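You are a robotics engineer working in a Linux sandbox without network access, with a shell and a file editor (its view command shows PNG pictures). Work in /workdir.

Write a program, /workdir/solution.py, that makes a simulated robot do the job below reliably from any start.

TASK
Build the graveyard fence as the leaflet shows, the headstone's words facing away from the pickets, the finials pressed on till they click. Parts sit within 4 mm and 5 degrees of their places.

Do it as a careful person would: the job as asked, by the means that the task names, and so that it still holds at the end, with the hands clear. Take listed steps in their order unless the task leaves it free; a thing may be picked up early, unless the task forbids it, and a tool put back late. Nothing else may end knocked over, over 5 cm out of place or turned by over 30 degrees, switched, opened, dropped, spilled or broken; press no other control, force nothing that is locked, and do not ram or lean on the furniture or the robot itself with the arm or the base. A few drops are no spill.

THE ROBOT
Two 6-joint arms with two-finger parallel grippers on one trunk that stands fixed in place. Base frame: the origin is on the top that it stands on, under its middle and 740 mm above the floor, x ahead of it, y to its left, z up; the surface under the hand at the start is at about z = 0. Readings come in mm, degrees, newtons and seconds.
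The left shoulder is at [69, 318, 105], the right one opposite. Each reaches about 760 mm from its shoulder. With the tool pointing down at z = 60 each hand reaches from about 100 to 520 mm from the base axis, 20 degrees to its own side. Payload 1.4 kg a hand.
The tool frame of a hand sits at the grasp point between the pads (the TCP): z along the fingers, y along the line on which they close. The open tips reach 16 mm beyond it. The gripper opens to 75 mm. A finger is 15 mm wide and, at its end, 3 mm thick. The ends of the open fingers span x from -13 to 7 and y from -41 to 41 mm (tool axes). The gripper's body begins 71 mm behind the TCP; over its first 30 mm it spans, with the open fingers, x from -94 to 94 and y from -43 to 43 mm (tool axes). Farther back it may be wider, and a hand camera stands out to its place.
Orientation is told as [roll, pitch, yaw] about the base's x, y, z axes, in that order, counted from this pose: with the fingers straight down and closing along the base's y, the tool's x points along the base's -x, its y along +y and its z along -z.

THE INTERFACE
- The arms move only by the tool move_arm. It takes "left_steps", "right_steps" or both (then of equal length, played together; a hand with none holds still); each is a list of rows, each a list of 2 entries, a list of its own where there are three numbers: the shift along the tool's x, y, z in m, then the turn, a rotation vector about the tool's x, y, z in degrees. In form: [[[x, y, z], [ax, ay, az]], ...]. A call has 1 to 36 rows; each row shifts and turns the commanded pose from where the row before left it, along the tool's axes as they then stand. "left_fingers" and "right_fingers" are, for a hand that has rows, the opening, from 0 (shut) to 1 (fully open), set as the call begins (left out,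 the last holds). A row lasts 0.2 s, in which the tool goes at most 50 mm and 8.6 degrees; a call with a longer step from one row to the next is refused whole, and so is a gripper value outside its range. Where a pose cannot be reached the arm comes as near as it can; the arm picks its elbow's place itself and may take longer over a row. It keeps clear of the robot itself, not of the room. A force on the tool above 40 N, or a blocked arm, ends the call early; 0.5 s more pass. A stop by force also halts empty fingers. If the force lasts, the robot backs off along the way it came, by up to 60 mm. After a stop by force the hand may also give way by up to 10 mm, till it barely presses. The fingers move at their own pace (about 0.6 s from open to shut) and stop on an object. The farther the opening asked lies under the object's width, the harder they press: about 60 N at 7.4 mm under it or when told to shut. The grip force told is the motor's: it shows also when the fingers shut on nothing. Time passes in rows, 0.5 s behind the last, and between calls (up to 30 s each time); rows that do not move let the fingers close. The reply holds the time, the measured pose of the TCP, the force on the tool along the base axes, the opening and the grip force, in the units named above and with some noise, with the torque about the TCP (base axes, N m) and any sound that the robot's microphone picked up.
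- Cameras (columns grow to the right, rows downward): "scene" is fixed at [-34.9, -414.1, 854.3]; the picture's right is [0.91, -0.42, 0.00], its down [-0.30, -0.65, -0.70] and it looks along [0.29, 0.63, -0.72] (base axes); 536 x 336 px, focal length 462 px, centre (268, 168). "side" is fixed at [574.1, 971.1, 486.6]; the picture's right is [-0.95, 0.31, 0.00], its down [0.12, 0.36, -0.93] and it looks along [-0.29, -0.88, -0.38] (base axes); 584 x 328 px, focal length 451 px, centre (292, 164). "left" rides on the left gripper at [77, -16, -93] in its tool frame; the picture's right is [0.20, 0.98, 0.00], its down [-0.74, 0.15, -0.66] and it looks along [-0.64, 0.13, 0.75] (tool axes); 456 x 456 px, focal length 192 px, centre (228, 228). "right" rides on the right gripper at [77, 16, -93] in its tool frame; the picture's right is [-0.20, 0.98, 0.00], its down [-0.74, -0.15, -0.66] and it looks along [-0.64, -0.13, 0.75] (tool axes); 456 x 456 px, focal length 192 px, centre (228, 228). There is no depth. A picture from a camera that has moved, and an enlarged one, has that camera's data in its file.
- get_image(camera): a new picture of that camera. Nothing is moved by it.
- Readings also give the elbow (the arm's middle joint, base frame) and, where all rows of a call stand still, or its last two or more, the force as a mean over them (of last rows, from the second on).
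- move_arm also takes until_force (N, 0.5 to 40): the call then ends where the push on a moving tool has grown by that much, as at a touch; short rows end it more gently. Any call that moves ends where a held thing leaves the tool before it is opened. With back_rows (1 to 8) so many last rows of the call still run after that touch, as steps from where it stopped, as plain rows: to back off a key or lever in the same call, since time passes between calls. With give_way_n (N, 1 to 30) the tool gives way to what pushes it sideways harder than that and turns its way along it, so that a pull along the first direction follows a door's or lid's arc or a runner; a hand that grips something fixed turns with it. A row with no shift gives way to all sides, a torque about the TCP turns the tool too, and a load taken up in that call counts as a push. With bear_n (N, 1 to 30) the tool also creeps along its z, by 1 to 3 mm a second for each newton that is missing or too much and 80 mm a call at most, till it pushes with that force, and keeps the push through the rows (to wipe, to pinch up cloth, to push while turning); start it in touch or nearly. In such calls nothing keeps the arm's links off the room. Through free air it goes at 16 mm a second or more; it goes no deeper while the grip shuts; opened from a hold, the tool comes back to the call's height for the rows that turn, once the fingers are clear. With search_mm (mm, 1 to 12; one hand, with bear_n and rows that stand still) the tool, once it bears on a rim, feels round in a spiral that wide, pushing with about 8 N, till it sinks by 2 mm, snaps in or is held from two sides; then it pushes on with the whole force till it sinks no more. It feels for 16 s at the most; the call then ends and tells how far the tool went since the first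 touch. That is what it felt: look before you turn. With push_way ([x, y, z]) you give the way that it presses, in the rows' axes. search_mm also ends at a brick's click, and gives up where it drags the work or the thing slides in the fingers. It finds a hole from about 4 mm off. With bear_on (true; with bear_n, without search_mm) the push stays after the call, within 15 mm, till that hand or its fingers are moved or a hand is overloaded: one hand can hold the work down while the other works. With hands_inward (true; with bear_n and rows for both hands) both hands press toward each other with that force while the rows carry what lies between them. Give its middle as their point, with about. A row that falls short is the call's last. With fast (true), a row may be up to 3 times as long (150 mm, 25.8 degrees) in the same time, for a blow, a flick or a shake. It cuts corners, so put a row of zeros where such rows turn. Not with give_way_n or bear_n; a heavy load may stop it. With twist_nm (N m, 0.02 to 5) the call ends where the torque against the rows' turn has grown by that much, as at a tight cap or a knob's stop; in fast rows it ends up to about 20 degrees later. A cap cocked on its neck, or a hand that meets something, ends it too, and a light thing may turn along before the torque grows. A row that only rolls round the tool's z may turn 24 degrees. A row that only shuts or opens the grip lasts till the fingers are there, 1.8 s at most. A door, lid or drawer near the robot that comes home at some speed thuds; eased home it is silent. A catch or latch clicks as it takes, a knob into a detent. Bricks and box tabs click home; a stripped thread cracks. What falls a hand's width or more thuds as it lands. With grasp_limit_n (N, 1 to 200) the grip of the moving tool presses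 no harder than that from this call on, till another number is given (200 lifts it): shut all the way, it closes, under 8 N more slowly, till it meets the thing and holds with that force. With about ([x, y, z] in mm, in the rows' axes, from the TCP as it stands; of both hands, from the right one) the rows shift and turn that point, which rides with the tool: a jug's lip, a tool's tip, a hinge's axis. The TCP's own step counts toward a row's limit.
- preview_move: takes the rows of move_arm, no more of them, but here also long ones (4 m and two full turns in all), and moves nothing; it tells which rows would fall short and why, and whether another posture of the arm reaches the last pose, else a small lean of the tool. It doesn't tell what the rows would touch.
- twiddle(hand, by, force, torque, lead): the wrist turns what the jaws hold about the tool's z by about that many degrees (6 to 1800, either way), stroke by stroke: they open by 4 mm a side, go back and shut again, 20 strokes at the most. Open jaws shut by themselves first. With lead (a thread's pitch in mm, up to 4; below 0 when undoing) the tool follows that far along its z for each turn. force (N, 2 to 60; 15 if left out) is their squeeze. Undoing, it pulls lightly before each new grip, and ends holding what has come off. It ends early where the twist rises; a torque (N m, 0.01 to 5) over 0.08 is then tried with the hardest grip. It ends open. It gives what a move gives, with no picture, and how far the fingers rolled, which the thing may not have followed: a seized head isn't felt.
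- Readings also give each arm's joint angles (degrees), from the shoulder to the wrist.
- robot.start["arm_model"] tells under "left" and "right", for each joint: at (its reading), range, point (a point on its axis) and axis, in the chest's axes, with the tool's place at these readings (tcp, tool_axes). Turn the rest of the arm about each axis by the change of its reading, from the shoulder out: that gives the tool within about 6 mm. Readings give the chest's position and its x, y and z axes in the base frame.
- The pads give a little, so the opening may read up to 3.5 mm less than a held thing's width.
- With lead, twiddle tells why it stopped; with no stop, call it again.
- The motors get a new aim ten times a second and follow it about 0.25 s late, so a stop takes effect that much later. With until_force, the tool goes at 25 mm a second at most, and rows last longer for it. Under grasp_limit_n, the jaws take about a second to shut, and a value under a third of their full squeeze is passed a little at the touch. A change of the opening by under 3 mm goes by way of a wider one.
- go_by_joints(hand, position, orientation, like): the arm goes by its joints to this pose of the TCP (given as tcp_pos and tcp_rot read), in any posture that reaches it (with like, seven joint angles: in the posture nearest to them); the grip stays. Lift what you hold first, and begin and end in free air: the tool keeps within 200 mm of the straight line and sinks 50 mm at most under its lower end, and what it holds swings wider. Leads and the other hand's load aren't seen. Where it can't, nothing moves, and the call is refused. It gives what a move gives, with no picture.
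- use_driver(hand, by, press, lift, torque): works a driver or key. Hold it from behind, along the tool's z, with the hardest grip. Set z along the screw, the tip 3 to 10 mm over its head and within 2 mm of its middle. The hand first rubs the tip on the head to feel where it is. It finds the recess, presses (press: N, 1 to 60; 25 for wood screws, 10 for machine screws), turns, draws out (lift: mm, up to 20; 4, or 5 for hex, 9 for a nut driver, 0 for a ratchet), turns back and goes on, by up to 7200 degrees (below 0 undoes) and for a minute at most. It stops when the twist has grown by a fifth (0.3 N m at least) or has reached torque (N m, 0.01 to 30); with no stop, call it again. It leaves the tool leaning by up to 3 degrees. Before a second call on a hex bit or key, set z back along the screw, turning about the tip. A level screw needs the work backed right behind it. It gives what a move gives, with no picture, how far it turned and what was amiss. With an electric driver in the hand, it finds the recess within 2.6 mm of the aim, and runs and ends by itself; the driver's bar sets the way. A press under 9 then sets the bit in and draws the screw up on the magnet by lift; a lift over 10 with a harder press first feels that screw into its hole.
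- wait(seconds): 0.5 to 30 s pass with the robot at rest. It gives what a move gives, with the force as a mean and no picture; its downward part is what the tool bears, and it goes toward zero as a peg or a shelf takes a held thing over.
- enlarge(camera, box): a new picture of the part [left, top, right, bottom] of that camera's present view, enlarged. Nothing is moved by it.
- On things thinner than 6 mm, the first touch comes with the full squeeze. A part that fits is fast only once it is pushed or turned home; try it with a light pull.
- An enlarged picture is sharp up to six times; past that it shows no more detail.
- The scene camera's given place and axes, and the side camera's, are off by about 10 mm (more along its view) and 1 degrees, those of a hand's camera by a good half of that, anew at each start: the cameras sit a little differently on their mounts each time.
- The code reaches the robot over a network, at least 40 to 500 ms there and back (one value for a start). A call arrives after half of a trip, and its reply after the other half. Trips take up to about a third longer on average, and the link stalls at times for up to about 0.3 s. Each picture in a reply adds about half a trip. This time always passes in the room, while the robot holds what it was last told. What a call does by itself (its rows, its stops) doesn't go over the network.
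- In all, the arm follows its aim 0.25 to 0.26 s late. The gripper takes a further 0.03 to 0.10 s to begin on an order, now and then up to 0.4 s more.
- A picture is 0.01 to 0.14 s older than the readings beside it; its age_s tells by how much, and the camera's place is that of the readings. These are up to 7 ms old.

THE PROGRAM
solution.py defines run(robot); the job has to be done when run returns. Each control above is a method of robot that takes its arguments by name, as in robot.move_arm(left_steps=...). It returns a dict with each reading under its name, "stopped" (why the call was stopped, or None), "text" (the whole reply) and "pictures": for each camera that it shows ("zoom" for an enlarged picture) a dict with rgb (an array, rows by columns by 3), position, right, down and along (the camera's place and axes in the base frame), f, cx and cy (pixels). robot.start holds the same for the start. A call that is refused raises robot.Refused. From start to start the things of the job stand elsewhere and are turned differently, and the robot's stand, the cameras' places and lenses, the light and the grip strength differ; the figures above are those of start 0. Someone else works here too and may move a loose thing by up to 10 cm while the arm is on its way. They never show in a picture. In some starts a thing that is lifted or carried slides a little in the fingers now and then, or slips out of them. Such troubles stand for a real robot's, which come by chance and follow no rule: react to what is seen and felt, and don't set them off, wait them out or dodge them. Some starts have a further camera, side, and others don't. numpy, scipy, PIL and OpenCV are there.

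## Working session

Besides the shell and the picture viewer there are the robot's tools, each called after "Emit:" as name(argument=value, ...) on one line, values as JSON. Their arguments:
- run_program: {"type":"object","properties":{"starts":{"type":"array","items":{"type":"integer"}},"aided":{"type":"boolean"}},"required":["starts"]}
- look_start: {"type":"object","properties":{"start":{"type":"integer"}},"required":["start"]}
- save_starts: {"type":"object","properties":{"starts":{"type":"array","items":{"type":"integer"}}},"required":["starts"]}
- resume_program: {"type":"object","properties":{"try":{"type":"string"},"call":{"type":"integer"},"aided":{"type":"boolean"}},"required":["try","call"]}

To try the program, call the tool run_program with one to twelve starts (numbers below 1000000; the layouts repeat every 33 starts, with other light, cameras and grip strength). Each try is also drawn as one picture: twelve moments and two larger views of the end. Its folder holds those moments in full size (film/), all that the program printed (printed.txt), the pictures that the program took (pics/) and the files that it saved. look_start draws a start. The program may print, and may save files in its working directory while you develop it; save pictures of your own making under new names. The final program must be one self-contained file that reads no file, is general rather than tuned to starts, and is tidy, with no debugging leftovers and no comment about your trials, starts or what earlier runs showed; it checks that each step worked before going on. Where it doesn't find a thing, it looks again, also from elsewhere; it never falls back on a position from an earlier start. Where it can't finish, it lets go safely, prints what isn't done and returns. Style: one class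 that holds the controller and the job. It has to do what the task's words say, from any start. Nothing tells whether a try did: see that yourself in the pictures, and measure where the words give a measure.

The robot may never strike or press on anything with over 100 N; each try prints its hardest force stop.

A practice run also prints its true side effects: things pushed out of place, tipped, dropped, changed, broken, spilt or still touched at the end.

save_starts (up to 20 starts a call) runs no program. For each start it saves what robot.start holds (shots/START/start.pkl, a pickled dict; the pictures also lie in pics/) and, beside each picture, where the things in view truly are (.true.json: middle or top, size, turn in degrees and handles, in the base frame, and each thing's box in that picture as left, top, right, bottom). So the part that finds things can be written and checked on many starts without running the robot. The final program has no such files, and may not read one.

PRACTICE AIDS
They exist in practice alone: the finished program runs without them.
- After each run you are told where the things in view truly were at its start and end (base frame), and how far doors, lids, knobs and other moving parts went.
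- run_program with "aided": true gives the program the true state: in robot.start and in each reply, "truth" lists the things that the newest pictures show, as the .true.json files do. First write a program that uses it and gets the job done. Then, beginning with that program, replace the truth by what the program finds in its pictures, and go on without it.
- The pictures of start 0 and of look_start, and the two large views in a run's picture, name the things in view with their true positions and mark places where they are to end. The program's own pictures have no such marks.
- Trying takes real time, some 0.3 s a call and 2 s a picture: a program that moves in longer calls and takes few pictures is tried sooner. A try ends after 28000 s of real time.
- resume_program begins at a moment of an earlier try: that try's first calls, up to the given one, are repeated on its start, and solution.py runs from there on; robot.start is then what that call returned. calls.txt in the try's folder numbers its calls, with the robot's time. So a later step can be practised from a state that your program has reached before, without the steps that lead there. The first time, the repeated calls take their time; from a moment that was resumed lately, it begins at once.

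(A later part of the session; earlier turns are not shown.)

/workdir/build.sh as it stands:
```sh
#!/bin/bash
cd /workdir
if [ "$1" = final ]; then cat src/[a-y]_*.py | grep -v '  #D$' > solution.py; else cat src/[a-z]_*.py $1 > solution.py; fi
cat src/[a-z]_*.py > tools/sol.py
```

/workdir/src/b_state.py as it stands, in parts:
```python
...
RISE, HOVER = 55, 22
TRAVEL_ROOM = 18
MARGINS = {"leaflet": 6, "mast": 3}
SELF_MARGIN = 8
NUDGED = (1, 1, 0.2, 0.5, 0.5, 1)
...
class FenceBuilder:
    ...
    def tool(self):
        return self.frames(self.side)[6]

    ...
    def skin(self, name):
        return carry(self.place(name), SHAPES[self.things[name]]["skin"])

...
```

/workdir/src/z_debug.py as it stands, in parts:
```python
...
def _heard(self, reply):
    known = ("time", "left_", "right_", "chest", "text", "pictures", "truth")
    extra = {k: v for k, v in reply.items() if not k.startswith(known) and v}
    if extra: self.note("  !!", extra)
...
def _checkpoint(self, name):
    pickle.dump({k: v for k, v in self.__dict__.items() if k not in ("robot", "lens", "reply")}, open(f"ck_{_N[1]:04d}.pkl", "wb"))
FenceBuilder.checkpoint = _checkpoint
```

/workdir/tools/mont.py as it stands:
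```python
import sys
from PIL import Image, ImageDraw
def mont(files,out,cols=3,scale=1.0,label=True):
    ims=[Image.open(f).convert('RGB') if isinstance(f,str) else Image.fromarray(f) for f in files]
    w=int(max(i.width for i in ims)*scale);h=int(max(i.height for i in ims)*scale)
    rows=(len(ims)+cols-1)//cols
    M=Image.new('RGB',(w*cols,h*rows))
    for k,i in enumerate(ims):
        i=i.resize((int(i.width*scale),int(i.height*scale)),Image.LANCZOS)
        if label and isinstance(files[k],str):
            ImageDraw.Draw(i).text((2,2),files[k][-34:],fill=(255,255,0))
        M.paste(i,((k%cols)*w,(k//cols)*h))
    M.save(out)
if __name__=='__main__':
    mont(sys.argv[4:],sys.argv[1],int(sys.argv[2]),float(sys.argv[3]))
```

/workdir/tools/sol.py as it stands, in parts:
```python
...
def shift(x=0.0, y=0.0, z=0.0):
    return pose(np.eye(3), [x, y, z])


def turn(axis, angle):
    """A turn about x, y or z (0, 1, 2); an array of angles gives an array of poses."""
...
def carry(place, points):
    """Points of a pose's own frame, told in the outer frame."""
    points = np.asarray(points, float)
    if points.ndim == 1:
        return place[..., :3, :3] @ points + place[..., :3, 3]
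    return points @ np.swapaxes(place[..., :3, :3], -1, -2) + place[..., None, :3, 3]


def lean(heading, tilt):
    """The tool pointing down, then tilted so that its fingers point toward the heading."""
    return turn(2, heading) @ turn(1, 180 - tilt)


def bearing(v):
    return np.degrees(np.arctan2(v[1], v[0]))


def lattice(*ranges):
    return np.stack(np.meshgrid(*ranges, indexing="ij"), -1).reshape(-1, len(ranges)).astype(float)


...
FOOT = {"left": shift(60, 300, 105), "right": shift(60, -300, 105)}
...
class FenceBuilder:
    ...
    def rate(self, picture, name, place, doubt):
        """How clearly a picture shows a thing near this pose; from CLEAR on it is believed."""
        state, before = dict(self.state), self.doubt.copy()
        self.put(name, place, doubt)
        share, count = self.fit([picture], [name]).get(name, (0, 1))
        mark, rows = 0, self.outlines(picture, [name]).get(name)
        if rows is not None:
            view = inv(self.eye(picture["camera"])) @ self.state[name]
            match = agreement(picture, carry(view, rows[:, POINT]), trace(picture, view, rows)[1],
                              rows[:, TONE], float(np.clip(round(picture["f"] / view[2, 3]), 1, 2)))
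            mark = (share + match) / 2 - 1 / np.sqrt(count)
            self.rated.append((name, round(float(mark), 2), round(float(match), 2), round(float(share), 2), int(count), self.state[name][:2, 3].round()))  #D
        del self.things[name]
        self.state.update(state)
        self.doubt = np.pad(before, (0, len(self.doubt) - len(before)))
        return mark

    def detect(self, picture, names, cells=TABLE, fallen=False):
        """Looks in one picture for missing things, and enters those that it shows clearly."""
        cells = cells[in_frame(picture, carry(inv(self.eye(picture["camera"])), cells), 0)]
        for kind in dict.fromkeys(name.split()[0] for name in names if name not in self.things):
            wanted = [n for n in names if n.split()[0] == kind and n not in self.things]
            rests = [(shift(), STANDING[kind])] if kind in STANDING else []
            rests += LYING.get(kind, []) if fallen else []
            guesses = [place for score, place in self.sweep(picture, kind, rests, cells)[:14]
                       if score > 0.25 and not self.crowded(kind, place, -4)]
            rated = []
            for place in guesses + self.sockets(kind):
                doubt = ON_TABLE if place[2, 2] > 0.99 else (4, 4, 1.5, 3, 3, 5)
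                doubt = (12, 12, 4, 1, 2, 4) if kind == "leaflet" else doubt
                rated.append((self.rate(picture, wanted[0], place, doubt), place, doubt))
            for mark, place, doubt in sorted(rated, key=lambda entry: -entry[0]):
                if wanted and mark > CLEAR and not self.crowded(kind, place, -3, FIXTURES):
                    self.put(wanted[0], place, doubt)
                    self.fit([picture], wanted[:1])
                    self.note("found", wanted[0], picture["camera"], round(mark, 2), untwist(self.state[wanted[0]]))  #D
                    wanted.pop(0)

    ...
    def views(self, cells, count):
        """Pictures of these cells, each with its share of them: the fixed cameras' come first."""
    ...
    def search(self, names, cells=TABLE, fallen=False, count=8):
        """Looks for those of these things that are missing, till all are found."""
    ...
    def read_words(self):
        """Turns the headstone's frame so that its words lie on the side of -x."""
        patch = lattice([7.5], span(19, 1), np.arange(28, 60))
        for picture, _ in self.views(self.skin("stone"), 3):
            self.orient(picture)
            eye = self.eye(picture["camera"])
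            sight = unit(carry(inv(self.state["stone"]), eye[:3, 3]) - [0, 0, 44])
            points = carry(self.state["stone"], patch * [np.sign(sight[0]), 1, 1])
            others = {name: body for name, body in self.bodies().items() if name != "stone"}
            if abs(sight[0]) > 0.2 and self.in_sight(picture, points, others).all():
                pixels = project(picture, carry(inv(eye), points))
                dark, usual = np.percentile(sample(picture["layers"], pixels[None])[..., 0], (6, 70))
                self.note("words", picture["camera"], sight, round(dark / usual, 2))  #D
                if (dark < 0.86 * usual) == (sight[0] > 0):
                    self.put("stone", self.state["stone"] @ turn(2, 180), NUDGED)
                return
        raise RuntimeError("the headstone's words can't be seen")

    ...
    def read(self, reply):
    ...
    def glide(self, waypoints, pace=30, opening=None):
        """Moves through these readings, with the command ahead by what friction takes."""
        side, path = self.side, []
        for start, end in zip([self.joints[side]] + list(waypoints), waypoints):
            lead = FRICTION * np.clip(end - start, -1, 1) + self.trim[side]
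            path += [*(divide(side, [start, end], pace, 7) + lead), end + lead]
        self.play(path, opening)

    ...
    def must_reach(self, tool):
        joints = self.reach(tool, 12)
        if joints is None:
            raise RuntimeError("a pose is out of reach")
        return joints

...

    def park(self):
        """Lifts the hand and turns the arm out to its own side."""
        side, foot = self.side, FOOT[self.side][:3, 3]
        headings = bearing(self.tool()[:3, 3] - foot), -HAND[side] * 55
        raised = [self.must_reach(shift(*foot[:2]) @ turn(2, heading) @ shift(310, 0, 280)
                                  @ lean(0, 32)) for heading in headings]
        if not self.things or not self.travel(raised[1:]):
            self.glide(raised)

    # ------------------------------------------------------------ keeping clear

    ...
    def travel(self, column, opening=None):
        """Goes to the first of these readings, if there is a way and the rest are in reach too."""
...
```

Emit:
run_program(starts=[2])

```text
start 2: the program crashed; ended at 42 s after 24 calls; force stops 0; side effects: none; picture: runs/009_start2/film.png
truly, at the start (base frame, mm): short picket middle [222.0, 353.0, 74.0], turned -90.0 degrees; tall picket middle [278.0, 353.0, 89.0], turned -90.0 degrees; tall picket middle [278.0, 298.0, 89.0], turned -81.0 degrees; short picket middle [222.0, 297.0, 74.0], turned -90.0 degrees; fence cross rail middle [377.0, 102.0, 6.0], turned -114.0 degrees; small headstone middle [330.0, -85.0, 44.0], turned -90.0 degrees; finial middle [410.0, -132.0, 24.0], turned -86.0 degrees; finial middle [159.0, 52.0, 24.0], turned -94.0 degrees; finial middle [150.0, 1.0, 24.0], turned -59.0 degrees; finial middle [419.0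, -43.0, 24.0], turned 101.0 degrees; bat head middle [312.0, -223.0, 25.0], turned -150.0 degrees; fence leaflet middle [581.0, 237.0, 133.0], turned -96.0 degrees; right bat wing middle [234.0, -277.0, 8.0], turned 180.0 degrees; bat body middle [257.0, -435.0, 42.0], turned 180.0 degrees; bat leaflet middle [614.0, -435.0, 133.0], turned -90.0 degrees
truly, at the end (base frame, mm): short picket middle [222.0, 353.0, 74.0], turned -90.0 degrees; tall picket middle [278.0, 353.0, 89.0], turned -90.0 degrees; tall picket middle [278.0, 298.0, 89.0], turned -81.0 degrees; short picket middle [222.0, 297.0, 74.0], turned -90.0 degrees; fence cross rail middle [377.0, 102.0, 6.0], turned -114.0 degrees; small headstone middle [330.0, -85.0, 44.0], turned -90.0 degrees; finial middle [410.0, -132.0, 24.0], turned -86.0 degrees; finial middle [159.0, 52.0, 24.0], turned -94.0 degrees; finial middle [150.0, 1.0, 24.0], turned -59.0 degrees; finial middle [419.0, -43.0, 24.0], turned 101.0 degrees; bat body middle [257.0, -435.0, 42.0], turned 180.0 degrees; fence leaflet middle [581.0, 237.0, 133.0], turned -96.0 degrees; right bat wing middle [234.0, -277.0, 8.0], turned 180.0 degrees; bat head middle [312.0, -223.0, 25.0], turned -150.0 degrees; bat leaflet middle [614.0, -435.0, 133.0], turned -90.0 degrees
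Traceback (most recent call last):
  File "solution.py", line 1368, in run
    FenceBuilder(robot).build()
    ~~~~~~~~~~~~~~~~~~~~~~~~~^^
  File "solution.py", line 1354, in build
    self.survey()
    ~~~~~~~~~~~^^
  File "solution.py", line 947, in survey
    self.read_words()
    ~~~~~~~~~~~~~~~^^
  File "solution.py", line 923, in read_words
    raise RuntimeError("the headstone's words can't be seen")
RuntimeError: the headstone's words can't be seen
```

```bash
cd /workdir && wc -l src/* && cut -c1-230 runs/009_start2/dbg.txt
```

```text
  433 src/a_model.py
  337 src/b_state.py
  188 src/c_find.py
  196 src/d_move.py
  214 src/e_job.py
   41 src/z_debug.py
 1409 total
[0 0s 0r]   look [1] ['left'] finger+:0.97/73 finger-:0.97/79
[0 0s 0r]   look [2] ['right'] finger+:1.00/66 finger-:0.95/78
[1 5s 4r]   !! {"right joints allow a turn about the tool's z of": [120.0, -120.0]}
[2 9s 7r]   !! {"left joints allow a turn about the tool's z of": [120.0, -120.0]}
[3 9s 12r] found base scene 0.82 [247.8 108.6  -0.    0.   -0.    0.4]
[3 9s 13r] found block scene 0.75 [241.6 314.   -0.   -0.    0.   89.1]
[3 9s 16r] found filled-holder scene 0.74 [320.9 -97.6   0.   -0.    0.  178.6]
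[3 9s 17r] found rail scene 0.85 [369.5  90.8  -0.   -0.   -0.  155.9]
[3 9s 18r] found leaflet 0 scene 0.88 [568.6 217.9   6.9  -0.1   2.9  -7.1]
[4 9s 25r]   look [3] ['side'] base:0.53/200 block:0.92/131 filled-holder:0.55/73 rail:0.80/162
[5 9s 27r]   look [4] ['scene'] block:0.68/75
[5 9s 27r] found tall 0 scene 0.87 [272.  286.6   6.   -0.1   0.   90.7]
[5 9s 27r] found tall 1 scene 0.83 [272.2 342.2   6.   -0.1   0.   89.1]
[5 9s 27r] found short 0 scene 0.85 [216.  342.6   6.   -0.1   0.   89.6]
[5 9s 27r] found short 1 scene 0.7 [215.6 286.4   6.   -0.1   0.   89.9]
[5 9s 27r]   travel [ 36.7 -17.3 110.7  81.4  72.3 -76.2] 2
[7 26s 33r]   !! {"left joints allow a turn about the tool's z of": [40.0, -220.0]}
[8 26s 35r]   look [5] ['left'] base:0.87/397 filled-holder:0.88/103 rail:1.00/187
[8 26s 35r]   travel [ 36.7 -28.5 107.2  80.1 108.8  39.1] 1
[10 32s 40r]   !! {"left joints allow a turn about the tool's z of": [180.0, -80.0]}
[11 32s 42r]   look [6] ['left'] base:0.94/448 block:0.99/166 filled-holder:1.00/21 rail:0.98/246 tall0:0.99/72 tall1:0.98/63 short0:0.98/83 short1:0.87/90
[11 32s 42r]   travel [ 41.4  -5.9 102.8  79.   93.1   8.9] 1
[13 36s 44r]   !! {"left joints allow a turn about the tool's z of": [130.0, -110.0]}
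[14 36s 46r]   look [7] ['left'] base:0.94/512 block:0.96/152 rail:0.98/194 tall0:0.95/78 tall1:1.00/13 short1:0.74/65
[15 36s 47r]   look [8] ['scene'] base:0.98/549 block:0.98/116 filled-holder:1.00/42 rail:0.99/254 tall0:1.00/17 short0:1.00/17 short1:1.00/35
[15 36s 47r] found finial 0 scene 0.63 [141.9  -9.2  -0.   -0.    0.   -0.1]
[16 36s 49r]   look [9] ['scene'] base:0.98/233 filled-holder:1.00/47 rail:0.99/249 finial0:0.96/47
[17 36s 51r]   look [10] ['scene'] base:0.98/533 block:0.98/118 filled-holder:1.00/18 rail:0.98/248 tall0:0.97/61 tall1:1.00/27 short0:1.00/34 short1:0.94/63 finial0:0.98/44
[17 36s 51r] found finial 1 scene 0.66 [151.2  41.9  -0.   -0.   -0.    0. ]
[18 36s 52r]   look [11] ['scene'] base:0.96/251 block:0.97/93 rail:1.00/230 tall0:0.97/76 tall1:1.00/37 short1:0.89/73
[19 36s 53r]   look [12] ['scene'] base:0.99/106 block:0.94/145 tall0:0.97/74 tall1:1.00/36 short0:1.00/44 short1:0.87/78
[20 36s 54r]   look [13] ['scene'] tall0:0.97/61 tall1:1.00/35 short0:1.00/24 short1:0.80/40
[21 36s 56r]   look [14] ['side'] base:0.95/184 filled-holder:0.90/197 tall0:0.95/42 short0:0.26/35 short1:0.88/43 finial0:1.00/42 finial1:0.91/86
[22 36s 57r]   look [15] ['side'] base:1.00/37 filled-holder:0.92/192 rail:1.00/74 tall0:0.98/53 tall1:0.53/53
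[22 36s 57r] found finial 2 side 0.79 [411.3 -56.1   0.    0.   -0.    0.1]
[22 36s 57r] found finial 3 side 0.77 [ 401.5 -145.2    0.     0.    -0.    -0.6]
[23 36s 58r]   look [16] ['scene'] base:0.90/61 rail:1.00/212 holder:0.95/58
[24 36s 59r]   look [17] ['side'] base:0.98/43 tall0:1.00/37 tall1:0.56/36 short1:0.96/28 finial2:0.98/90 finial3:0.97/86 holder:0.90/110 stone:0.87/85
```

```bash
cd /workdir && R=runs/009_start2; python3 tools/mont.py v/a.png 3 0.55 $R/ov/00{3,8,9}.jpg $R/ov/01{4,6,7}.jpg
```

```text
(no output)
```

View /workdir/v/a.png

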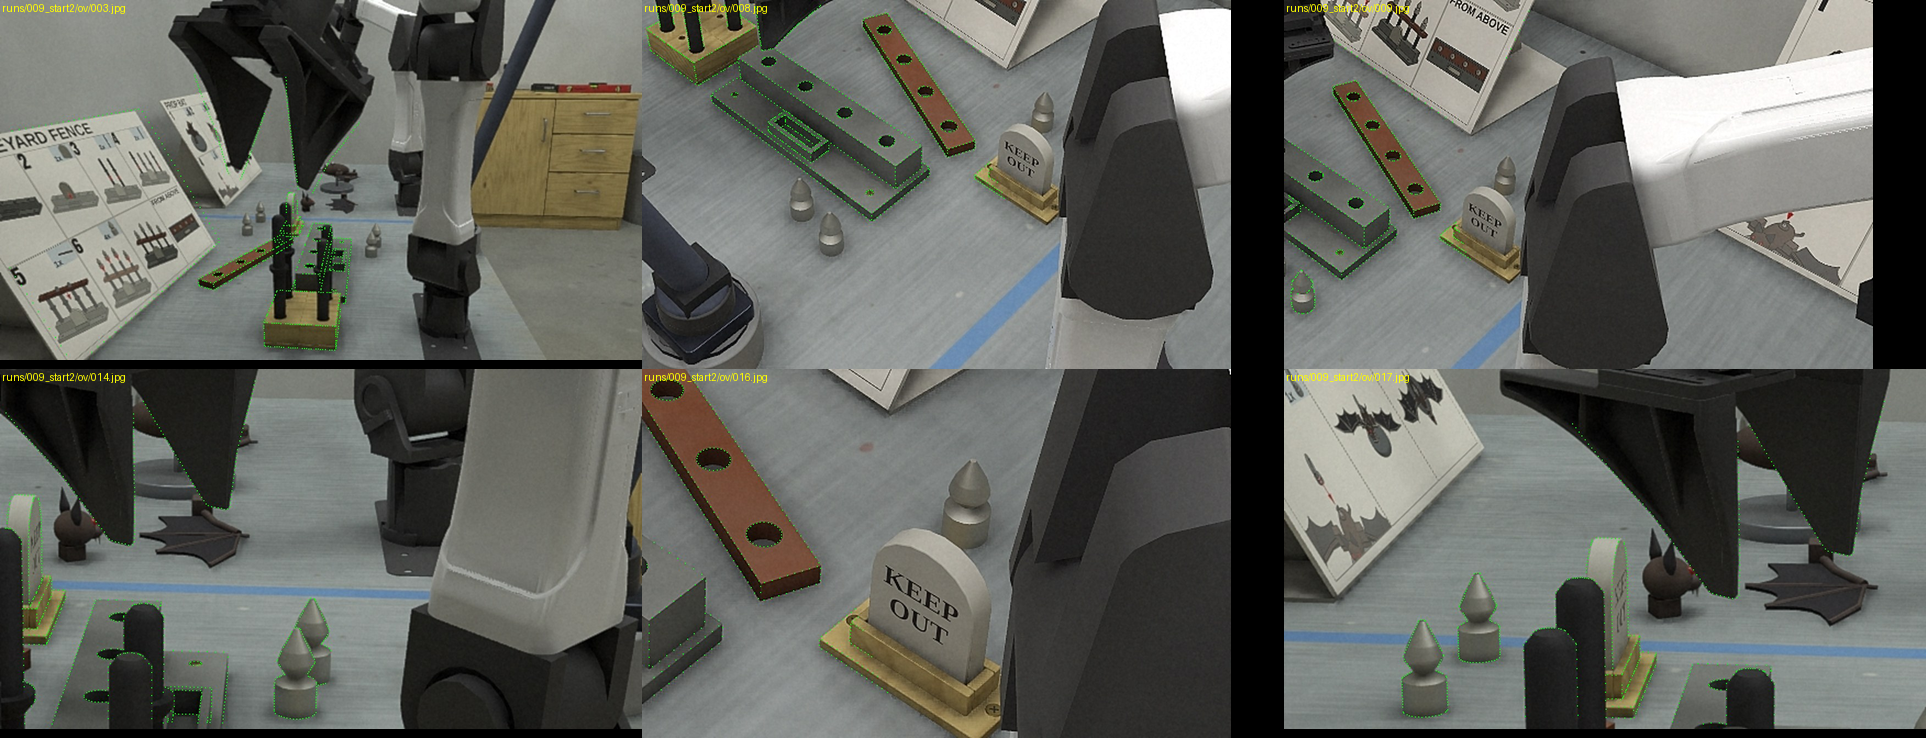

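```bash
cd /workdir && cat > tools/ed.py <<'EOF'
import glob
def rep(old,new,count=1):
    hits=[f for f in sorted(glob.glob('/workdir/src/*.py')) if old in open(f).read()]
    assert len(hits)==1,(hits,old[:90])
    s=open(hits[0]).read(); assert count==0 or s.count(old)==count,(s.count(old),old[:90])
    open(hits[0],'w').write(s.replace(old,new))
def method(name,new):
    """replace a whole method"""
    import re
    for f in sorted(glob.glob('/workdir/src/[b-y]*.py')):
        s=open(f).read();m=re.search(r'^    def '+name+r'\(.*?(?=^    def |^    # ----|^    @|^def |\Z)',s,re.S|re.M)
        if m:
            tail='\n\n\n' if s[m.end():].startswith('def ') else '\n\n'
            open(f,'w').write(s[:m.start()]+(new.strip('\n')+tail if new.strip() else '')+s[m.end():]);return
    raise KeyError(name)
EOF
PYTHONPATH=tools python3 - <<'EOF'
from ed import *
method('park','''
    def park(self):
        """Lifts the hand and turns the arm out of the cameras' way, to its own side."""
        foot = FOOT[self.side][:3, 3]
        stops = (bearing(self.tool()[:3, 3] - foot), 320), PARKING[self.side]
        raised = [self.must_reach(shift(*foot[:2]) @ turn(2, heading) @ shift(radius, 0, 270)
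                                  @ lean(0, 35)) for heading, radius in stops]
        if not self.things or not self.travel(raised[1:]):
            self.glide(raised)
''')
rep('TRAVEL_ROOM = 18\n','TRAVEL_ROOM = 18\nPARKING = {"left": (75, 340), "right": (-60, 500)}\n')
rep('''        for picture, _ in self.views(self.skin("stone"), 3):''','''        beside = carry(self.state["stone"], lattice((-9, 9), (-20, 20), (25, 60)))
        for picture, _ in self.views(beside, 3):''')
rep('''            for mark, place, doubt in sorted(rated''','''            self.note("   rated", kind, sorted([r[1:] for r in self.rated if r[1] > 0.35], key=lambda r: -r[0])[:5]); self.rated.clear()  #D
            for mark, place, doubt in sorted(rated''')
rep("self.state[name][:2, 3].round()))  #D","*self.state[name][:2, 3].round().astype(int).tolist()))  #D")
rep('("time", "left_", "right_",','("time", "left", "right",')
rep('("robot", "lens", "reply")','("robot", "reply")')
rep('''{k: v for k, v in self.__dict__.items()''','''{k: v if k != "lens" else {c: {a: b for a, b in p.items() if a in ("f", "cx", "cy", "size", "camera")} for c, p in v.items()} for k, v in self.__dict__.items()''')
EOF
./build.sh
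```

```text
(no output)
```

Emit:
run_program(starts=[2])

```text
start 2: the program crashed; ended at 641 s after 327 calls; force stops 0; side effects: gf picket3 is still touched; picture: runs/010_start2/film.png
truly, at the start (base frame, mm): short picket middle [222.0, 353.0, 74.0], turned -90.0 degrees; tall picket middle [278.0, 353.0, 89.0], turned -90.0 degrees; tall picket middle [278.0, 298.0, 89.0], turned -81.0 degrees; short picket middle [222.0, 297.0, 74.0], turned -90.0 degrees; fence cross rail middle [377.0, 102.0, 6.0], turned -114.0 degrees; small headstone middle [330.0, -85.0, 44.0], turned -90.0 degrees; finial middle [410.0, -132.0, 24.0], turned -86.0 degrees; finial middle [159.0, 52.0, 24.0], turned -94.0 degrees; finial middle [150.0, 1.0, 24.0], turned -59.0 degrees; finial middle [419.0, -43.0, 24.0], turned 101.0 degrees; bat head middle [312.0, -223.0, 25.0], turned -150.0 degrees; fence leaflet middle [581.0, 237.0, 133.0], turned -96.0 degrees; right bat wing middle [234.0, -277.0, 8.0], turned 180.0 degrees; bat body middle [257.0, -435.0, 42.0], turned 180.0 degrees; bat leaflet middle [614.0, -435.0, 133.0], turned -90.0 degrees
truly, at the end (base frame, mm): short picket middle [222.0, 353.0, 74.0], turned -90.0 degrees; tall picket middle [256.0, 150.0, 95.0], turned -153.0 degrees; tall picket middle [256.0, 90.0, 95.0], turned -135.0 degrees; short picket middle [256.0, 30.0, 120.0], turned -90.0 degrees; fence cross rail middle [377.0, 102.0, 6.0], turned -114.0 degrees; small headstone middle [216.0, 120.0, 50.0], turned -90.0 degrees; finial middle [410.0, -132.0, 24.0], turned -86.0 degrees; finial middle [159.0, 52.0, 24.0], turned -94.0 degrees; finial middle [150.0, 1.0, 24.0], turned -59.0 degrees; finial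 middle [419.0, -43.0, 24.0], turned 101.0 degrees; bat head middle [312.0, -223.0, 25.0], turned -150.0 degrees; right bat wing middle [234.0, -277.0, 8.0], turned 180.0 degrees; bat body middle [257.0, -435.0, 42.0], turned 180.0 degrees; fence leaflet middle [581.0, 237.0, 133.0], turned -96.0 degrees; bat leaflet middle [614.0, -435.0, 133.0], turned -90.0 degrees
Traceback (most recent call last):
  File "solution.py", line 1371, in run
    FenceBuilder(robot).build()
    ~~~~~~~~~~~~~~~~~~~~~~~~~^^
  File "solution.py", line 1367, in build
    self.fit_part(name)
    ~~~~~~~~~~~~~^^^^^^
  File "solution.py", line 1350, in fit_part
    self.insert(name)
    ~~~~~~~~~~~^^^^^^
  File "solution.py", line 1327, in insert
    raise RuntimeError(f"{name} does not go in")
RuntimeError: short 1 does not go in
```

```bash
cd /workdir && cat > tools/lg.sh <<'EOF'
#!/bin/bash
# compact log: lg.sh run [from-pattern]
sed -E 's/ +/ /g; s/\[ /[/g; s/ \]/]/g; s/\. / /g; s/\.\]/]/g; s/^\[([0-9]+) [0-9]+s [0-9]+r\]/\1/' /workdir/runs/$1*/dbg.txt | sed -n "/${2:-.}/,\$p"
EOF
chmod +x tools/lg.sh; tail -1 runs/010_start2/dbg.txt | cut -c1-30; tools/lg.sh 010 | grep -E 'rated finial|words'; tools/lg.sh 010 ===== | grep -v look | cut -c1-150
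```

```text
[327 641s 966r]   look [202] [
15 rated finial [(0.68, 0.63, 1.0, 55, 141, -14), (0.67, 0.63, 0.98, 55, 141, -14), (0.42, 0.5, 0.6, 57, 302, -241)]
16 rated finial [(0.7, 0.74, 0.94, 49, 400, -150), (0.64, 0.69, 0.9, 41, 410, -61), (0.53, 0.75, 0.91, 11, 552, -257)]
17 rated finial [(0.68, 0.65, 1.0, 50, 150, 37), (0.67, 0.63, 1.0, 50, 150, 37)]
18 words scene [0.6 0.4 0.7] 0.23
18 ===== stone
18 plans stone [np.float64(13.9), np.float64(13.1), np.float64(10.7), np.float64(7.9), np.float64(-4.3)]
18 travel [53.2 28.1 71.8 52.4 74.2 -34.8] 1
29 settle 2.2 [3 21 11 -16 16 -10] [2 12 7 -10 9 -6]
30 settle 2.0 [5 9 31 -51 0 1] [4 18 25 -40 9 -5]
31 settle 1.7 [-7 -20 1 -5 -16 -4] [0 6 25 -43 -0 -7]
31 grasp stone [320.3 -102.1 5.8 0.2 0.1 -0.6] err [1.1 -0.3 1.3 0 0.3 -0.1] [53.4 29 83 40.9 75 -33.7]
32 width 13.2 51.8
37 inhand [-1.2 -0.2 -2.3 -0.7 -0.6 0.3]
37 travel [43 -21.3 127.5 51 70.9 -43.7] 1
40 line 15.9 [-2.4 -0.3 33.9 0.5 0.3 0] inhand [-1.5 -0 -1.2 -0.4 -1 0.5]
42 settle 4.5 [-8 -46 -20 -24 -13 -11] [-4 -22 13 -58 -8 -14]
43 settle 1.9 [-45 -37 2 12 -20 -15] [-31 -44 14 -50 -21 -23]
44 settle 2.2 [10 2 11 24 9 1] [-25 -43 21 -36 -15 -22]
47 line 3.0 [0.6 -0.1 20.6 -1.4 -0.3 0.3] inhand [-0.6 -0.2 -2.3 -0.4 -2 0.4]
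48 settle 0.8 [9 7 -13 3 4 -12] [-19 -39 13 -34 -13 -29]
51 line 1.9 [-1.6 0.9 18.7 0.7 0.1 -0.1] inhand [-0.9 -0.2 -2.4 -0.3 -1.1 0.5]
52 settle 1.7 [-1 16 26 -31 -3 -1] [-20 -29 29 -53 -15 -30]
53 settle 1.6 [-7 -7 -24 17 -9 -6] [-24 -33 15 -42 -20 -33]
54 settle 2.3 [-8 23 26 -13 -14 -16] [-29 -19 30 -50 -29 -43]
57 line 3.2 [-0.6 -0.9 21.1 -0.7 -0.2 0.1] inhand [-0.7 -0.2 -2.2 -0.2 -1.7 0.4]
58 settle 1.6 [-24 -0 -3 -6 5 -10] [-44 -19 28 -54 -25 -49]
59 settle 1.8 [-17 -19 7 -27 6 -2] [-54 -30 33 -70 -22 -50]
60 settle 1.6 [-9 44 -0 -4 -15 -22] [-59 -4 33 -72 -31 -63]
64 lower 2.5 [0.6 -1.4 4.7 -0.4 -0.1 -0.2] [1.9, -0.6, 0.2] 13.2
65 lower -4 [1.4 -1.4 0.2 -0.4 -0.2 -0] [-0.1, 0.3, 2.2] 13.2
66 press 6 [0.9 -3.7 1 -0.9 -0.3 -0.3] [-1.2, 1.0, 4.9] 13.2
67 relaxed [0.9 -1.9 0.3 -0.6 -0.2 -0.2]
72 SEATED stone [0.4 0 0.2]
72 ===== tall 0
72 plans tall 0 [np.float64(19.1), np.float64(18.2), np.float64(18.1), np.float64(16.5), np.float64(16.1)]
72 travel [0.8 -35.3 118.8 58.9 91.1 -2.6] 2
83 settle 0.8 [-15 34 -7 2 -13 11] [-68 16 29 -71 -39 -56]
83 grasp tall 0 [272.3 282 6.2 0.3 0.3 83.7] err [-0.1 -0.2 -0.7 -0.1 -0.3 0.3] [0.8 -38.1 132.7 48.5 89.6 -5.3]
84 width 14.7 51.9
89 inhand [1.2 0.1 0.9 -0.1 0 -0.2]
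89 travel [46.1 -18.8 108.8 53.2 84.1 -12.4] 2
92 line 17.8 [1.1 1.6 54.6 0.9 -0.3 -0] inhand [0.8 0.1 0.9 0.1 0.7 0]
94 settle 4.4 [7 -47 -7 -35 -5 22] [-64 -11 24 -92 -42 -43]
95 settle 1.7 [14 -16 4 17 -13 -4] [-56 -21 26 -82 -50 -46]
96 settle 1.4 [-3 -12 3 22 -3 5] [-57 -28 28 -69 -51 -42]
99 line 6.2 [-0.8 5.9 38.1 3.6 0 -0.6] inhand [-0.2 0.2 0.7 0.5 4.6 0.3]
100 settle 1.7 [1 -1 -2 -26 3 15] [-57 -28 27 -84 -49 -33]
101 settle 2.1 [-25 4 3 29 -19 -23] [-72 -26 29 -67 -61 -47]
102 settle 1.5 [21 -20 6 7 -6 -3] [-59 -38 33 -62 -64 -49]
105 line 9.1 [0.6 -9 36.8 -4.5 -0.3 -0.7] inhand [1.2 0.2 0.8 0.9 0.2 1.1]
106 settle 1.5 [19 1 -10 27 45 10] [-48 -37 27 -46 -37 -43]
107 settle 1.6 [-12 -21 -2 -10 -14 -7] [-55 -50 26 -52 -46 -47]
108 settle 1.6 [2 17 18 -18 2 21] [-54 -39 36 -63 -45 -34]
111 line 7.3 [0.3 6.7 39.7 3 -0.1 0.3] inhand [0.1 0.2 0.9 0.9 3.4 0.8]
112 settle 0.7 [2 -7 -1 7 -5 8] [-52 -44 36 -58 -48 -29]
116 lower 21 [1.1 -6.3 31.7 -2 -0.5 -0.2] [-0.9, -0.2, 2.2] 14.7
118 line 12.3 [-0.6 -11.8 39.9 -5.8 -0.5 -1] inhand [0.4 0.4 1.1 1.7 1.3 1.9]
120 settle 0.8 [-6 10 1 -10 4 -3] [-56 -38 36 -64 -46 -32]
123 line 6.6 [-1.7 6.2 37.9 2.6 0.1 1.5] inhand [-0 0.3 0.9 0.8 3.9 0.7]
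124 settle 1.1 [-12 0 12 -27 -9 -6] [-63 -38 44 -81 -51 -35]
125 settle 1.4 [-10 -5 -23 38 -34 -31] [-69 -41 30 -58 -72 -53]
126 settle 1.1 [-23 -5 -11 21 -13 -17] [-83 -44 23 -45 -79 -64]
129 line 6.8 [-1.1 6.6 37.9 3.5 0 -0.6] inhand [-0.8 0.3 0.5 1.3 7.5 1.2]
130 settle 1.2 [19 -16 36 -33 6 9] [-71 -54 45 -65 -76 -59]
131 settle 1.9 [5 26 13 -15 20 -1] [-69 -38 53 -74 -64 -59]
132 settle 0.5 [-18 6 -7 13 -18 6] [-80 -34 48 -66 -74 -56]
135 line 14.5 [0.4 -14.4 37.3 -7.3 -0.7 -1.2] inhand [1.2 0.4 0.9 1.7 0.4 2.2]
137 settle 0.2 [12 -15 14 -10 16 20] [-72 -43 57 -72 -64 -44]
141 lower 21 [1.2 5.6 19.5 1 0.2 0.7] [-0.4, -0.9, 1.3] 14.7
142 lower -4 [0.6 4.7 3 -0 -0.2 0.1] [-0.5, 0.2, 4.2] 14.7
143 press 6 [-1.2 1.6 1.8 -0 0.1 0.1] [0.5, 0.8, 5.2] 14.7
144 relaxed [-0.7 3.9 0.2 0.5 0.1 0.1]
149 SEATED tall 0 [0.2 0.2 0.1]
149 ===== tall 1
149 plans tall 1 [np.float64(22.9), np.float64(21.9), np.float64(21.8), np.float64(21.5), np.float64(21.1)]
149 travel [-13.2 -34 118.5 58.3 92.2 -1.6] 3
160 settle 2.5 [26 72 -23 -35 41 -14] [-57 -0 43 -93 -40 -52]
161 settle 1.5 [34 60 -19 -5 23 17] [-36 36 32 -96 -26 -42]
161 grasp tall 1 [272.6 337.7 6 0.1 0.2 90.5] err [0.5 0.8 -1.2 0 -0.3 -0.2] [-11.9 -37.3 132.5 47.5 95 2.5]
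162 width 14.7 51.8
167 inhand [0.6 0.2 1.2 0.2 0.5 -0.5]
167 travel [38.3 -28.6 114.7 56.1 88.5 -7] 2
170 line 18.0 [0.8 -4.9 54.2 0.3 -0.4 0.4] inhand [0.2 0.2 1.3 -0 1 -0.8]
172 settle 1.3 [-46 -28 18 2 -26 -21] [-64 19 43 -95 -41 -54]
173 settle 1.6 [-26 -43 19 16 -16 -21] [-79 -6 54 -85 -51 -67]
174 settle 1.4 [11 -14 -11 7 2 17] [-73 -15 47 -81 -50 -57]
177 line 5.8 [-1.7 5.4 36.5 2.8 0.7 0.9] inhand [-0.7 0.1 1.2 -0.7 3.7 -1.7]
178 settle 1.2 [21 2 23 -20 19 10] [-60 -14 61 -93 -38 -51]
179 settle 2.2 [10 -21 -30 27 0 -2] [-54 -26 43 -77 -38 -52]
180 settle 1.9 [-32 20 3 18 -22 -12] [-73 -15 45 -67 -51 -59]
183 line 8.7 [-2 7.8 39.8 4 0.8 -1.7] inhand [-1.6 0.2 0.7 0.4 8.3 -0.3]
184 settle 1.6 [9 2 31 -46 8 1] [-68 -14 64 -95 -46 -59]
185 settle 0.9 [-27 -2 -7 18 -9 8] [-84 -15 59 -84 -52 -54]
188 line 16.2 [4.1 -15.6 37.4 -7.7 -2.5 0.2] inhand [0.7 0.3 1.2 -0 0.5 -0.4]
190 settle 2.2 [-0 -16 40 -8 -4 -4] [-85 -24 84 -89 -54 -56]
191 settle 1.4 [44 -1 -10 -5 27 19] [-58 -25 77 -91 -38 -45]
192 settle 0.8 [5 27 -3 -8 12 16] [-55 -9 76 -96 -31 -35]
196 lower 21 [-0.9 5.8 18.8 1.1 0.2 0.4] [-0.5, 0.3, -0.5] 14.7
197 lower -4 [-1.5 4.6 1.8 0.3 0.1 0.2] [0.2, 1.2, 4.0] 14.7
198 press 6 [-2 2.1 1.4 -0.1 0.4 0.2] [0.1, -0.3, 6.7] 14.7
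199 relaxed [-1.1 4.5 0 0.4 0.3 0.3]
204 SEATED tall 1 [0.1 0.2 0.1]
204 ===== short 1
204 plans short 1 [np.float64(16.4), np.float64(15.6), np.float64(15.5), np.float64(14.6), np.float64(10.7)]
204 travel [-9.4 -30.5 112.4 85.5 68.9 -69.6] 2
215 settle 0.9 [53 24 -37 25 51 28] [-24 5 54 -81 -0 -18]
215 grasp short 1 [215.9 281.8 5.9 0.1 -0 88.8] err [0.3 0.1 0.8 -0.1 -0.5 -0.1] [-9.4 -32.2 126.2 75.2 68.9 -69.7]
216 width 14.7 52.0
221 inhand [-0.3 0.2 -0.5 -0.2 0.7 -0.5]
221 travel [55.5 -1 91.4 61.3 89.9 -5.9] 2
224 line 22.9 [-2.7 -2.4 59.6 -0.4 0.4 -0.9] inhand [-1.1 0.3 0.2 0 1.5 -0.2]
226 settle 2.2 [8 -34 9 -15 -12 17] [-19 -15 59 -90 -7 -8]
227 settle 1.0 [6 -25 15 -1 -5 4] [-15 -30 68 -90 -10 -6]
228 settle 1.3 [-0 -4 -21 13 2 -1] [-15 -33 56 -82 -9 -6]
231 line 2.9 [1.6 1.8 35.4 0.1 -0.7 0.7] inhand [-0.9 0.1 0.2 -0.4 1.9 -0.8]
232 settle 1.4 [5 18 8 -8 2 9] [-13 -22 60 -87 -7 -1]
233 settle 1.4 [-4 -3 7 13 8 1] [-15 -24 64 -79 -3 -1]
234 settle 1.2 [-12 1 5 13 -16 -6] [-22 -24 67 -71 -12 -4]
237 line 5.1 [4.3 2.7 37.7 2 -3.6 -0.4] inhand [-3.6 0.3 2.1 -0 6.3 -0.4]
238 settle 2.1 [12 13 -16 -19 6 11] [-15 -16 58 -83 -8 3]
239 settle 2.3 [-18 2 31 -15 5 1] [-26 -15 76 -92 -5 3]
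240 settle 0.7 [-2 -19 5 1 -6 -9] [-27 -26 79 -91 -9 -2]
243 line 5.1 [4.2 2.8 36.6 1.7 -2.9 -0.1] inhand [-5.3 0.4 3.1 0.1 9.6 -0.3]
244 settle 1.8 [2 30 -42 8 -3 -8] [-26 -8 54 -87 -11 -7]
245 settle 1.1 [-2 -5 -15 26 -15 -12] [-27 -11 45 -71 -19 -14]
246 settle 0.4 [-7 6 -7 6 -8 -16] [-31 -8 41 -67 -24 -23]
250 lower 21 [-10.2 -6.6 31.1 -1.3 2.3 -0.1] [0.1, 0.3, 2.9] 14.7
252 line 8.6 [5.5 3.8 42 2.6 -4.3 0.7] inhand [-3.5 0.4 1.9 -0 6.7 -0.5]
253 settle 1.0 [-7 3 14 -24 3 7] [-35 -6 49 -82 -22 -19]
254 settle 1.7 [-1 -7 4 24 2 -16] [-36 -10 52 -67 -21 -28]
255 settle 0.5 [-8 25 -20 9 0 13] [-41 5 40 -62 -21 -21]
258 line 5.8 [5 2.9 37.5 1.6 -3 -0] inhand [-5.4 0.4 3.2 0 10.3 -0.6]
259 settle 3.0 [2 -4 -17 -23 -18 -12] [-40 3 30 -76 -32 -28]
260 settle 0.9 [-1 -10 -9 15 -9 -9] [-40 -3 24 -67 -37 -33]
263 line 14.1 [-12.5 -6 38.8 -5 8.2 -0.6] inhand [-0.2 0.4 -0.4 0.2 0.8 -0]
265 settle 1.4 [-3 -2 20 -2 7 -2] [-42 -4 36 -68 -33 -35]
266 settle 1.3 [8 6 -7 27 9 -2] [-38 -1 32 -52 -28 -36]
267 settle 0.5 [1 -1 -1 9 -2 2] [-37 -2 31 -46 -29 -35]
270 line 4.4 [3.8 2 36.7 1.5 -2.7 0.9] inhand [-2.2 0.4 1 -0.1 3.9 -0.8]
271 settle 2.1 [7 14 26 -18 10 -3] [-33 7 46 -57 -23 -37]
272 settle 0.6 [-10 5 -1 -1 -1 0] [-38 10 46 -58 -23 -36]
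276 lower 21 [1.2 1.3 29.5 -0.3 0.6 -0.4] [-0.7, 1.3, 5.0] 14.7
278 line 10.9 [-7.8 -4.8 42.4 -3.1 5.2 -0.2] inhand [-1.6 0.5 0.6 0.2 2 -0.3]
279 settle 1.1 [22 7 -28 31 30 37] [-25 14 29 -40 -6 -14]
280 settle 2.1 [24 -20 10 2 -7 13] [-11 2 35 -38 -9 -6]
281 settle 0.6 [-14 7 -13 16 -18 -29] [-19 7 27 -29 -20 -24]
284 line 4.9 [3.8 3.1 36.9 1.2 -2.4 1.2] inhand [-2.7 0.4 1.4 -0.2 4.6 -1.1]
285 settle 1.3 [-3 -8 12 -30 1 7] [-21 2 35 -47 -20 -19]
286 settle 0.8 [8 6 2 -14 4 6] [-16 6 36 -55 -17 -16]
289 line 5.9 [4.8 3.3 38.1 1.6 -2.9 -0.7] inhand [-4.7 0.5 2.4 0.1 8 -0.5]
290 settle 1.9 [-17 -9 -11 3 8 -2] [-26 1 29 -53 -12 -17]
291 settle 0.6 [-7 -3 13 -6 -15 -11] [-31 -1 37 -57 -21 -23]
294 line 6.3 [5.2 3.5 37.7 1.7 -3.1 0.1] inhand [-5.7 0.5 3.2 0.1 11.7 -0.5]
295 settle 0.6 [1 22 -12 2 10 14] [-30 12 30 -55 -15 -15]
299 lower 21 [-11.3 -7.8 31.1 -1.6 2.8 0.1] [-1.1, 1.4, 0.7] 14.7
301 line 8.4 [5.4 4.2 41.4 2.6 -4.3 1] inhand [-3.5 0.5 2 -0.2 7 -1.1]
302 settle 1.5 [17 -5 -13 10 -4 -2] [-20 9 22 -49 -18 -16]
303 settle 1.9 [-14 -10 -18 9 -2 -11] [-28 3 11 -44 -19 -23]
304 settle 2.1 [-1 16 15 2 -9 -4] [-29 13 20 -43 -24 -25]
307 line 7.0 [5.9 3.2 38.9 2.1 -3.8 -0.2] inhand [-5.8 0.6 3.4 0.1 11.7 -0.7]
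308 settle 3.3 [10 -1 -13 -31 -16 4] [-23 12 12 -61 -34 -23]
309 settle 1.4 [-8 10 5 -4 9 -15] [-28 18 15 -64 -28 -32]
310 settle 1.3 [1 9 -15 31 -5 13] [-27 23 6 -45 -31 -24]
313 line 17.7 [-15 -8.6 40.2 -5.8 9.5 -0.5] inhand [-0.3 0.5 -0.3 0.2 0.9 -0.2]
315 settle 0.9 [-4 -10 14 -8 3 -31] [-30 17 14 -50 -30 -42]
318 line 4.9 [3.1 3.8 36.8 1.6 -2.8 0.9] inhand [-2.5 0.5 1.3 -0.2 4.1 -0.9]
319 settle 1.2 [-10 12 7 1 -9 2] [-36 24 19 -50 -35 -41]
320 settle 1.0 [-4 -10 5 13 -2 -1] [-38 19 22 -42 -36 -42]
321 settle 0.8 [12 9 -7 16 17 12] [-31 24 17 -32 -26 -35]
325 lower 21 [1 0 29.7 -0.7 0.5 0] [0.2, 1.0, 3.3] 14.7
```

```bash
cd /workdir && tools/lg.sh 010 ===== | grep -E '^(9[7-9]|10[3-5]|23[5-7]|24[1-3]) look' | cut -c1-200; R=runs/010_start2; ids=$(tools/lg.sh 010 ===== | grep -E '^(9[7-9]|24[1-3]) look' | grep -oP 'look \[\K[0-9, ]+' | tr -d ',' ); echo $ids; set -- $ids; python3 tools/mont.py v/a.png 3 0.6 $(for i in $2 $3 $4 $6 $7 $8; do printf "$R/ov/%03d.jpg " $i; done)
```

```text
97 look [53] ['left'] base:0.97/132 rail:1.00/204 finial0:0.85/55 finial2:0.97/34 holder:0.95/104 stone:0.97/29
97 look [54] ['left'] tall0:0.73/110
99 look [55, 56] ['scene', 'side'] base:0.92/450 block:0.97/123 rail:1.00/414 tall0:0.31/165 short1:0.90/91 stone:0.94/215 tall1:0.96/54 short0:0.30/30 finial0:1.00/44 finial1:0.97/59 finial2:0.99/67 
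103 look [57] ['left'] base:0.98/124 rail:1.00/192 finial0:0.79/42 finial2:1.00/35 holder:0.95/113 stone:1.00/22
103 look [58] ['left'] tall0:0.95/111
105 look [59, 60] ['scene', 'side'] base:0.92/458 block:0.98/125 rail:1.00/413 tall0:0.92/179 short1:0.97/79 stone:0.94/216 tall1:0.96/54 short0:0.28/32 finial0:1.00/43 finial1:0.98/66 finial2:0.99/67
235 look [135] ['left'] base:0.92/88 rail:1.00/152 tall0:0.90/118 finial0:0.94/16 finial1:1.00/10 finial2:1.00/33 holder:0.98/53
235 look [136] ['left'] short1:0.81/102
237 look [137, 138] ['scene', 'side'] base:0.94/452 block:1.00/26 rail:0.99/305 tall0:0.65/150 tall1:0.71/190 short1:0.19/136 finial2:1.00/87 holder:0.90/346 stone:0.95/213 short0:0.54/24 finial0:1.00
241 look [139] ['left'] base:0.94/82 rail:1.00/150 tall0:0.85/118 finial1:0.75/12 finial2:0.97/39 holder:0.97/64
241 look [140] ['left'] short1:0.74/100
243 look [141, 142] ['scene', 'side'] base:0.92/454 block:1.00/23 rail:0.99/310 tall0:0.69/144 tall1:0.71/195 short1:0.10/145 holder:0.92/345 stone:0.96/217 short0:0.54/24 finial0:1.00/52 finial1:1.00
53 54 55 56 139 140 141 142
```

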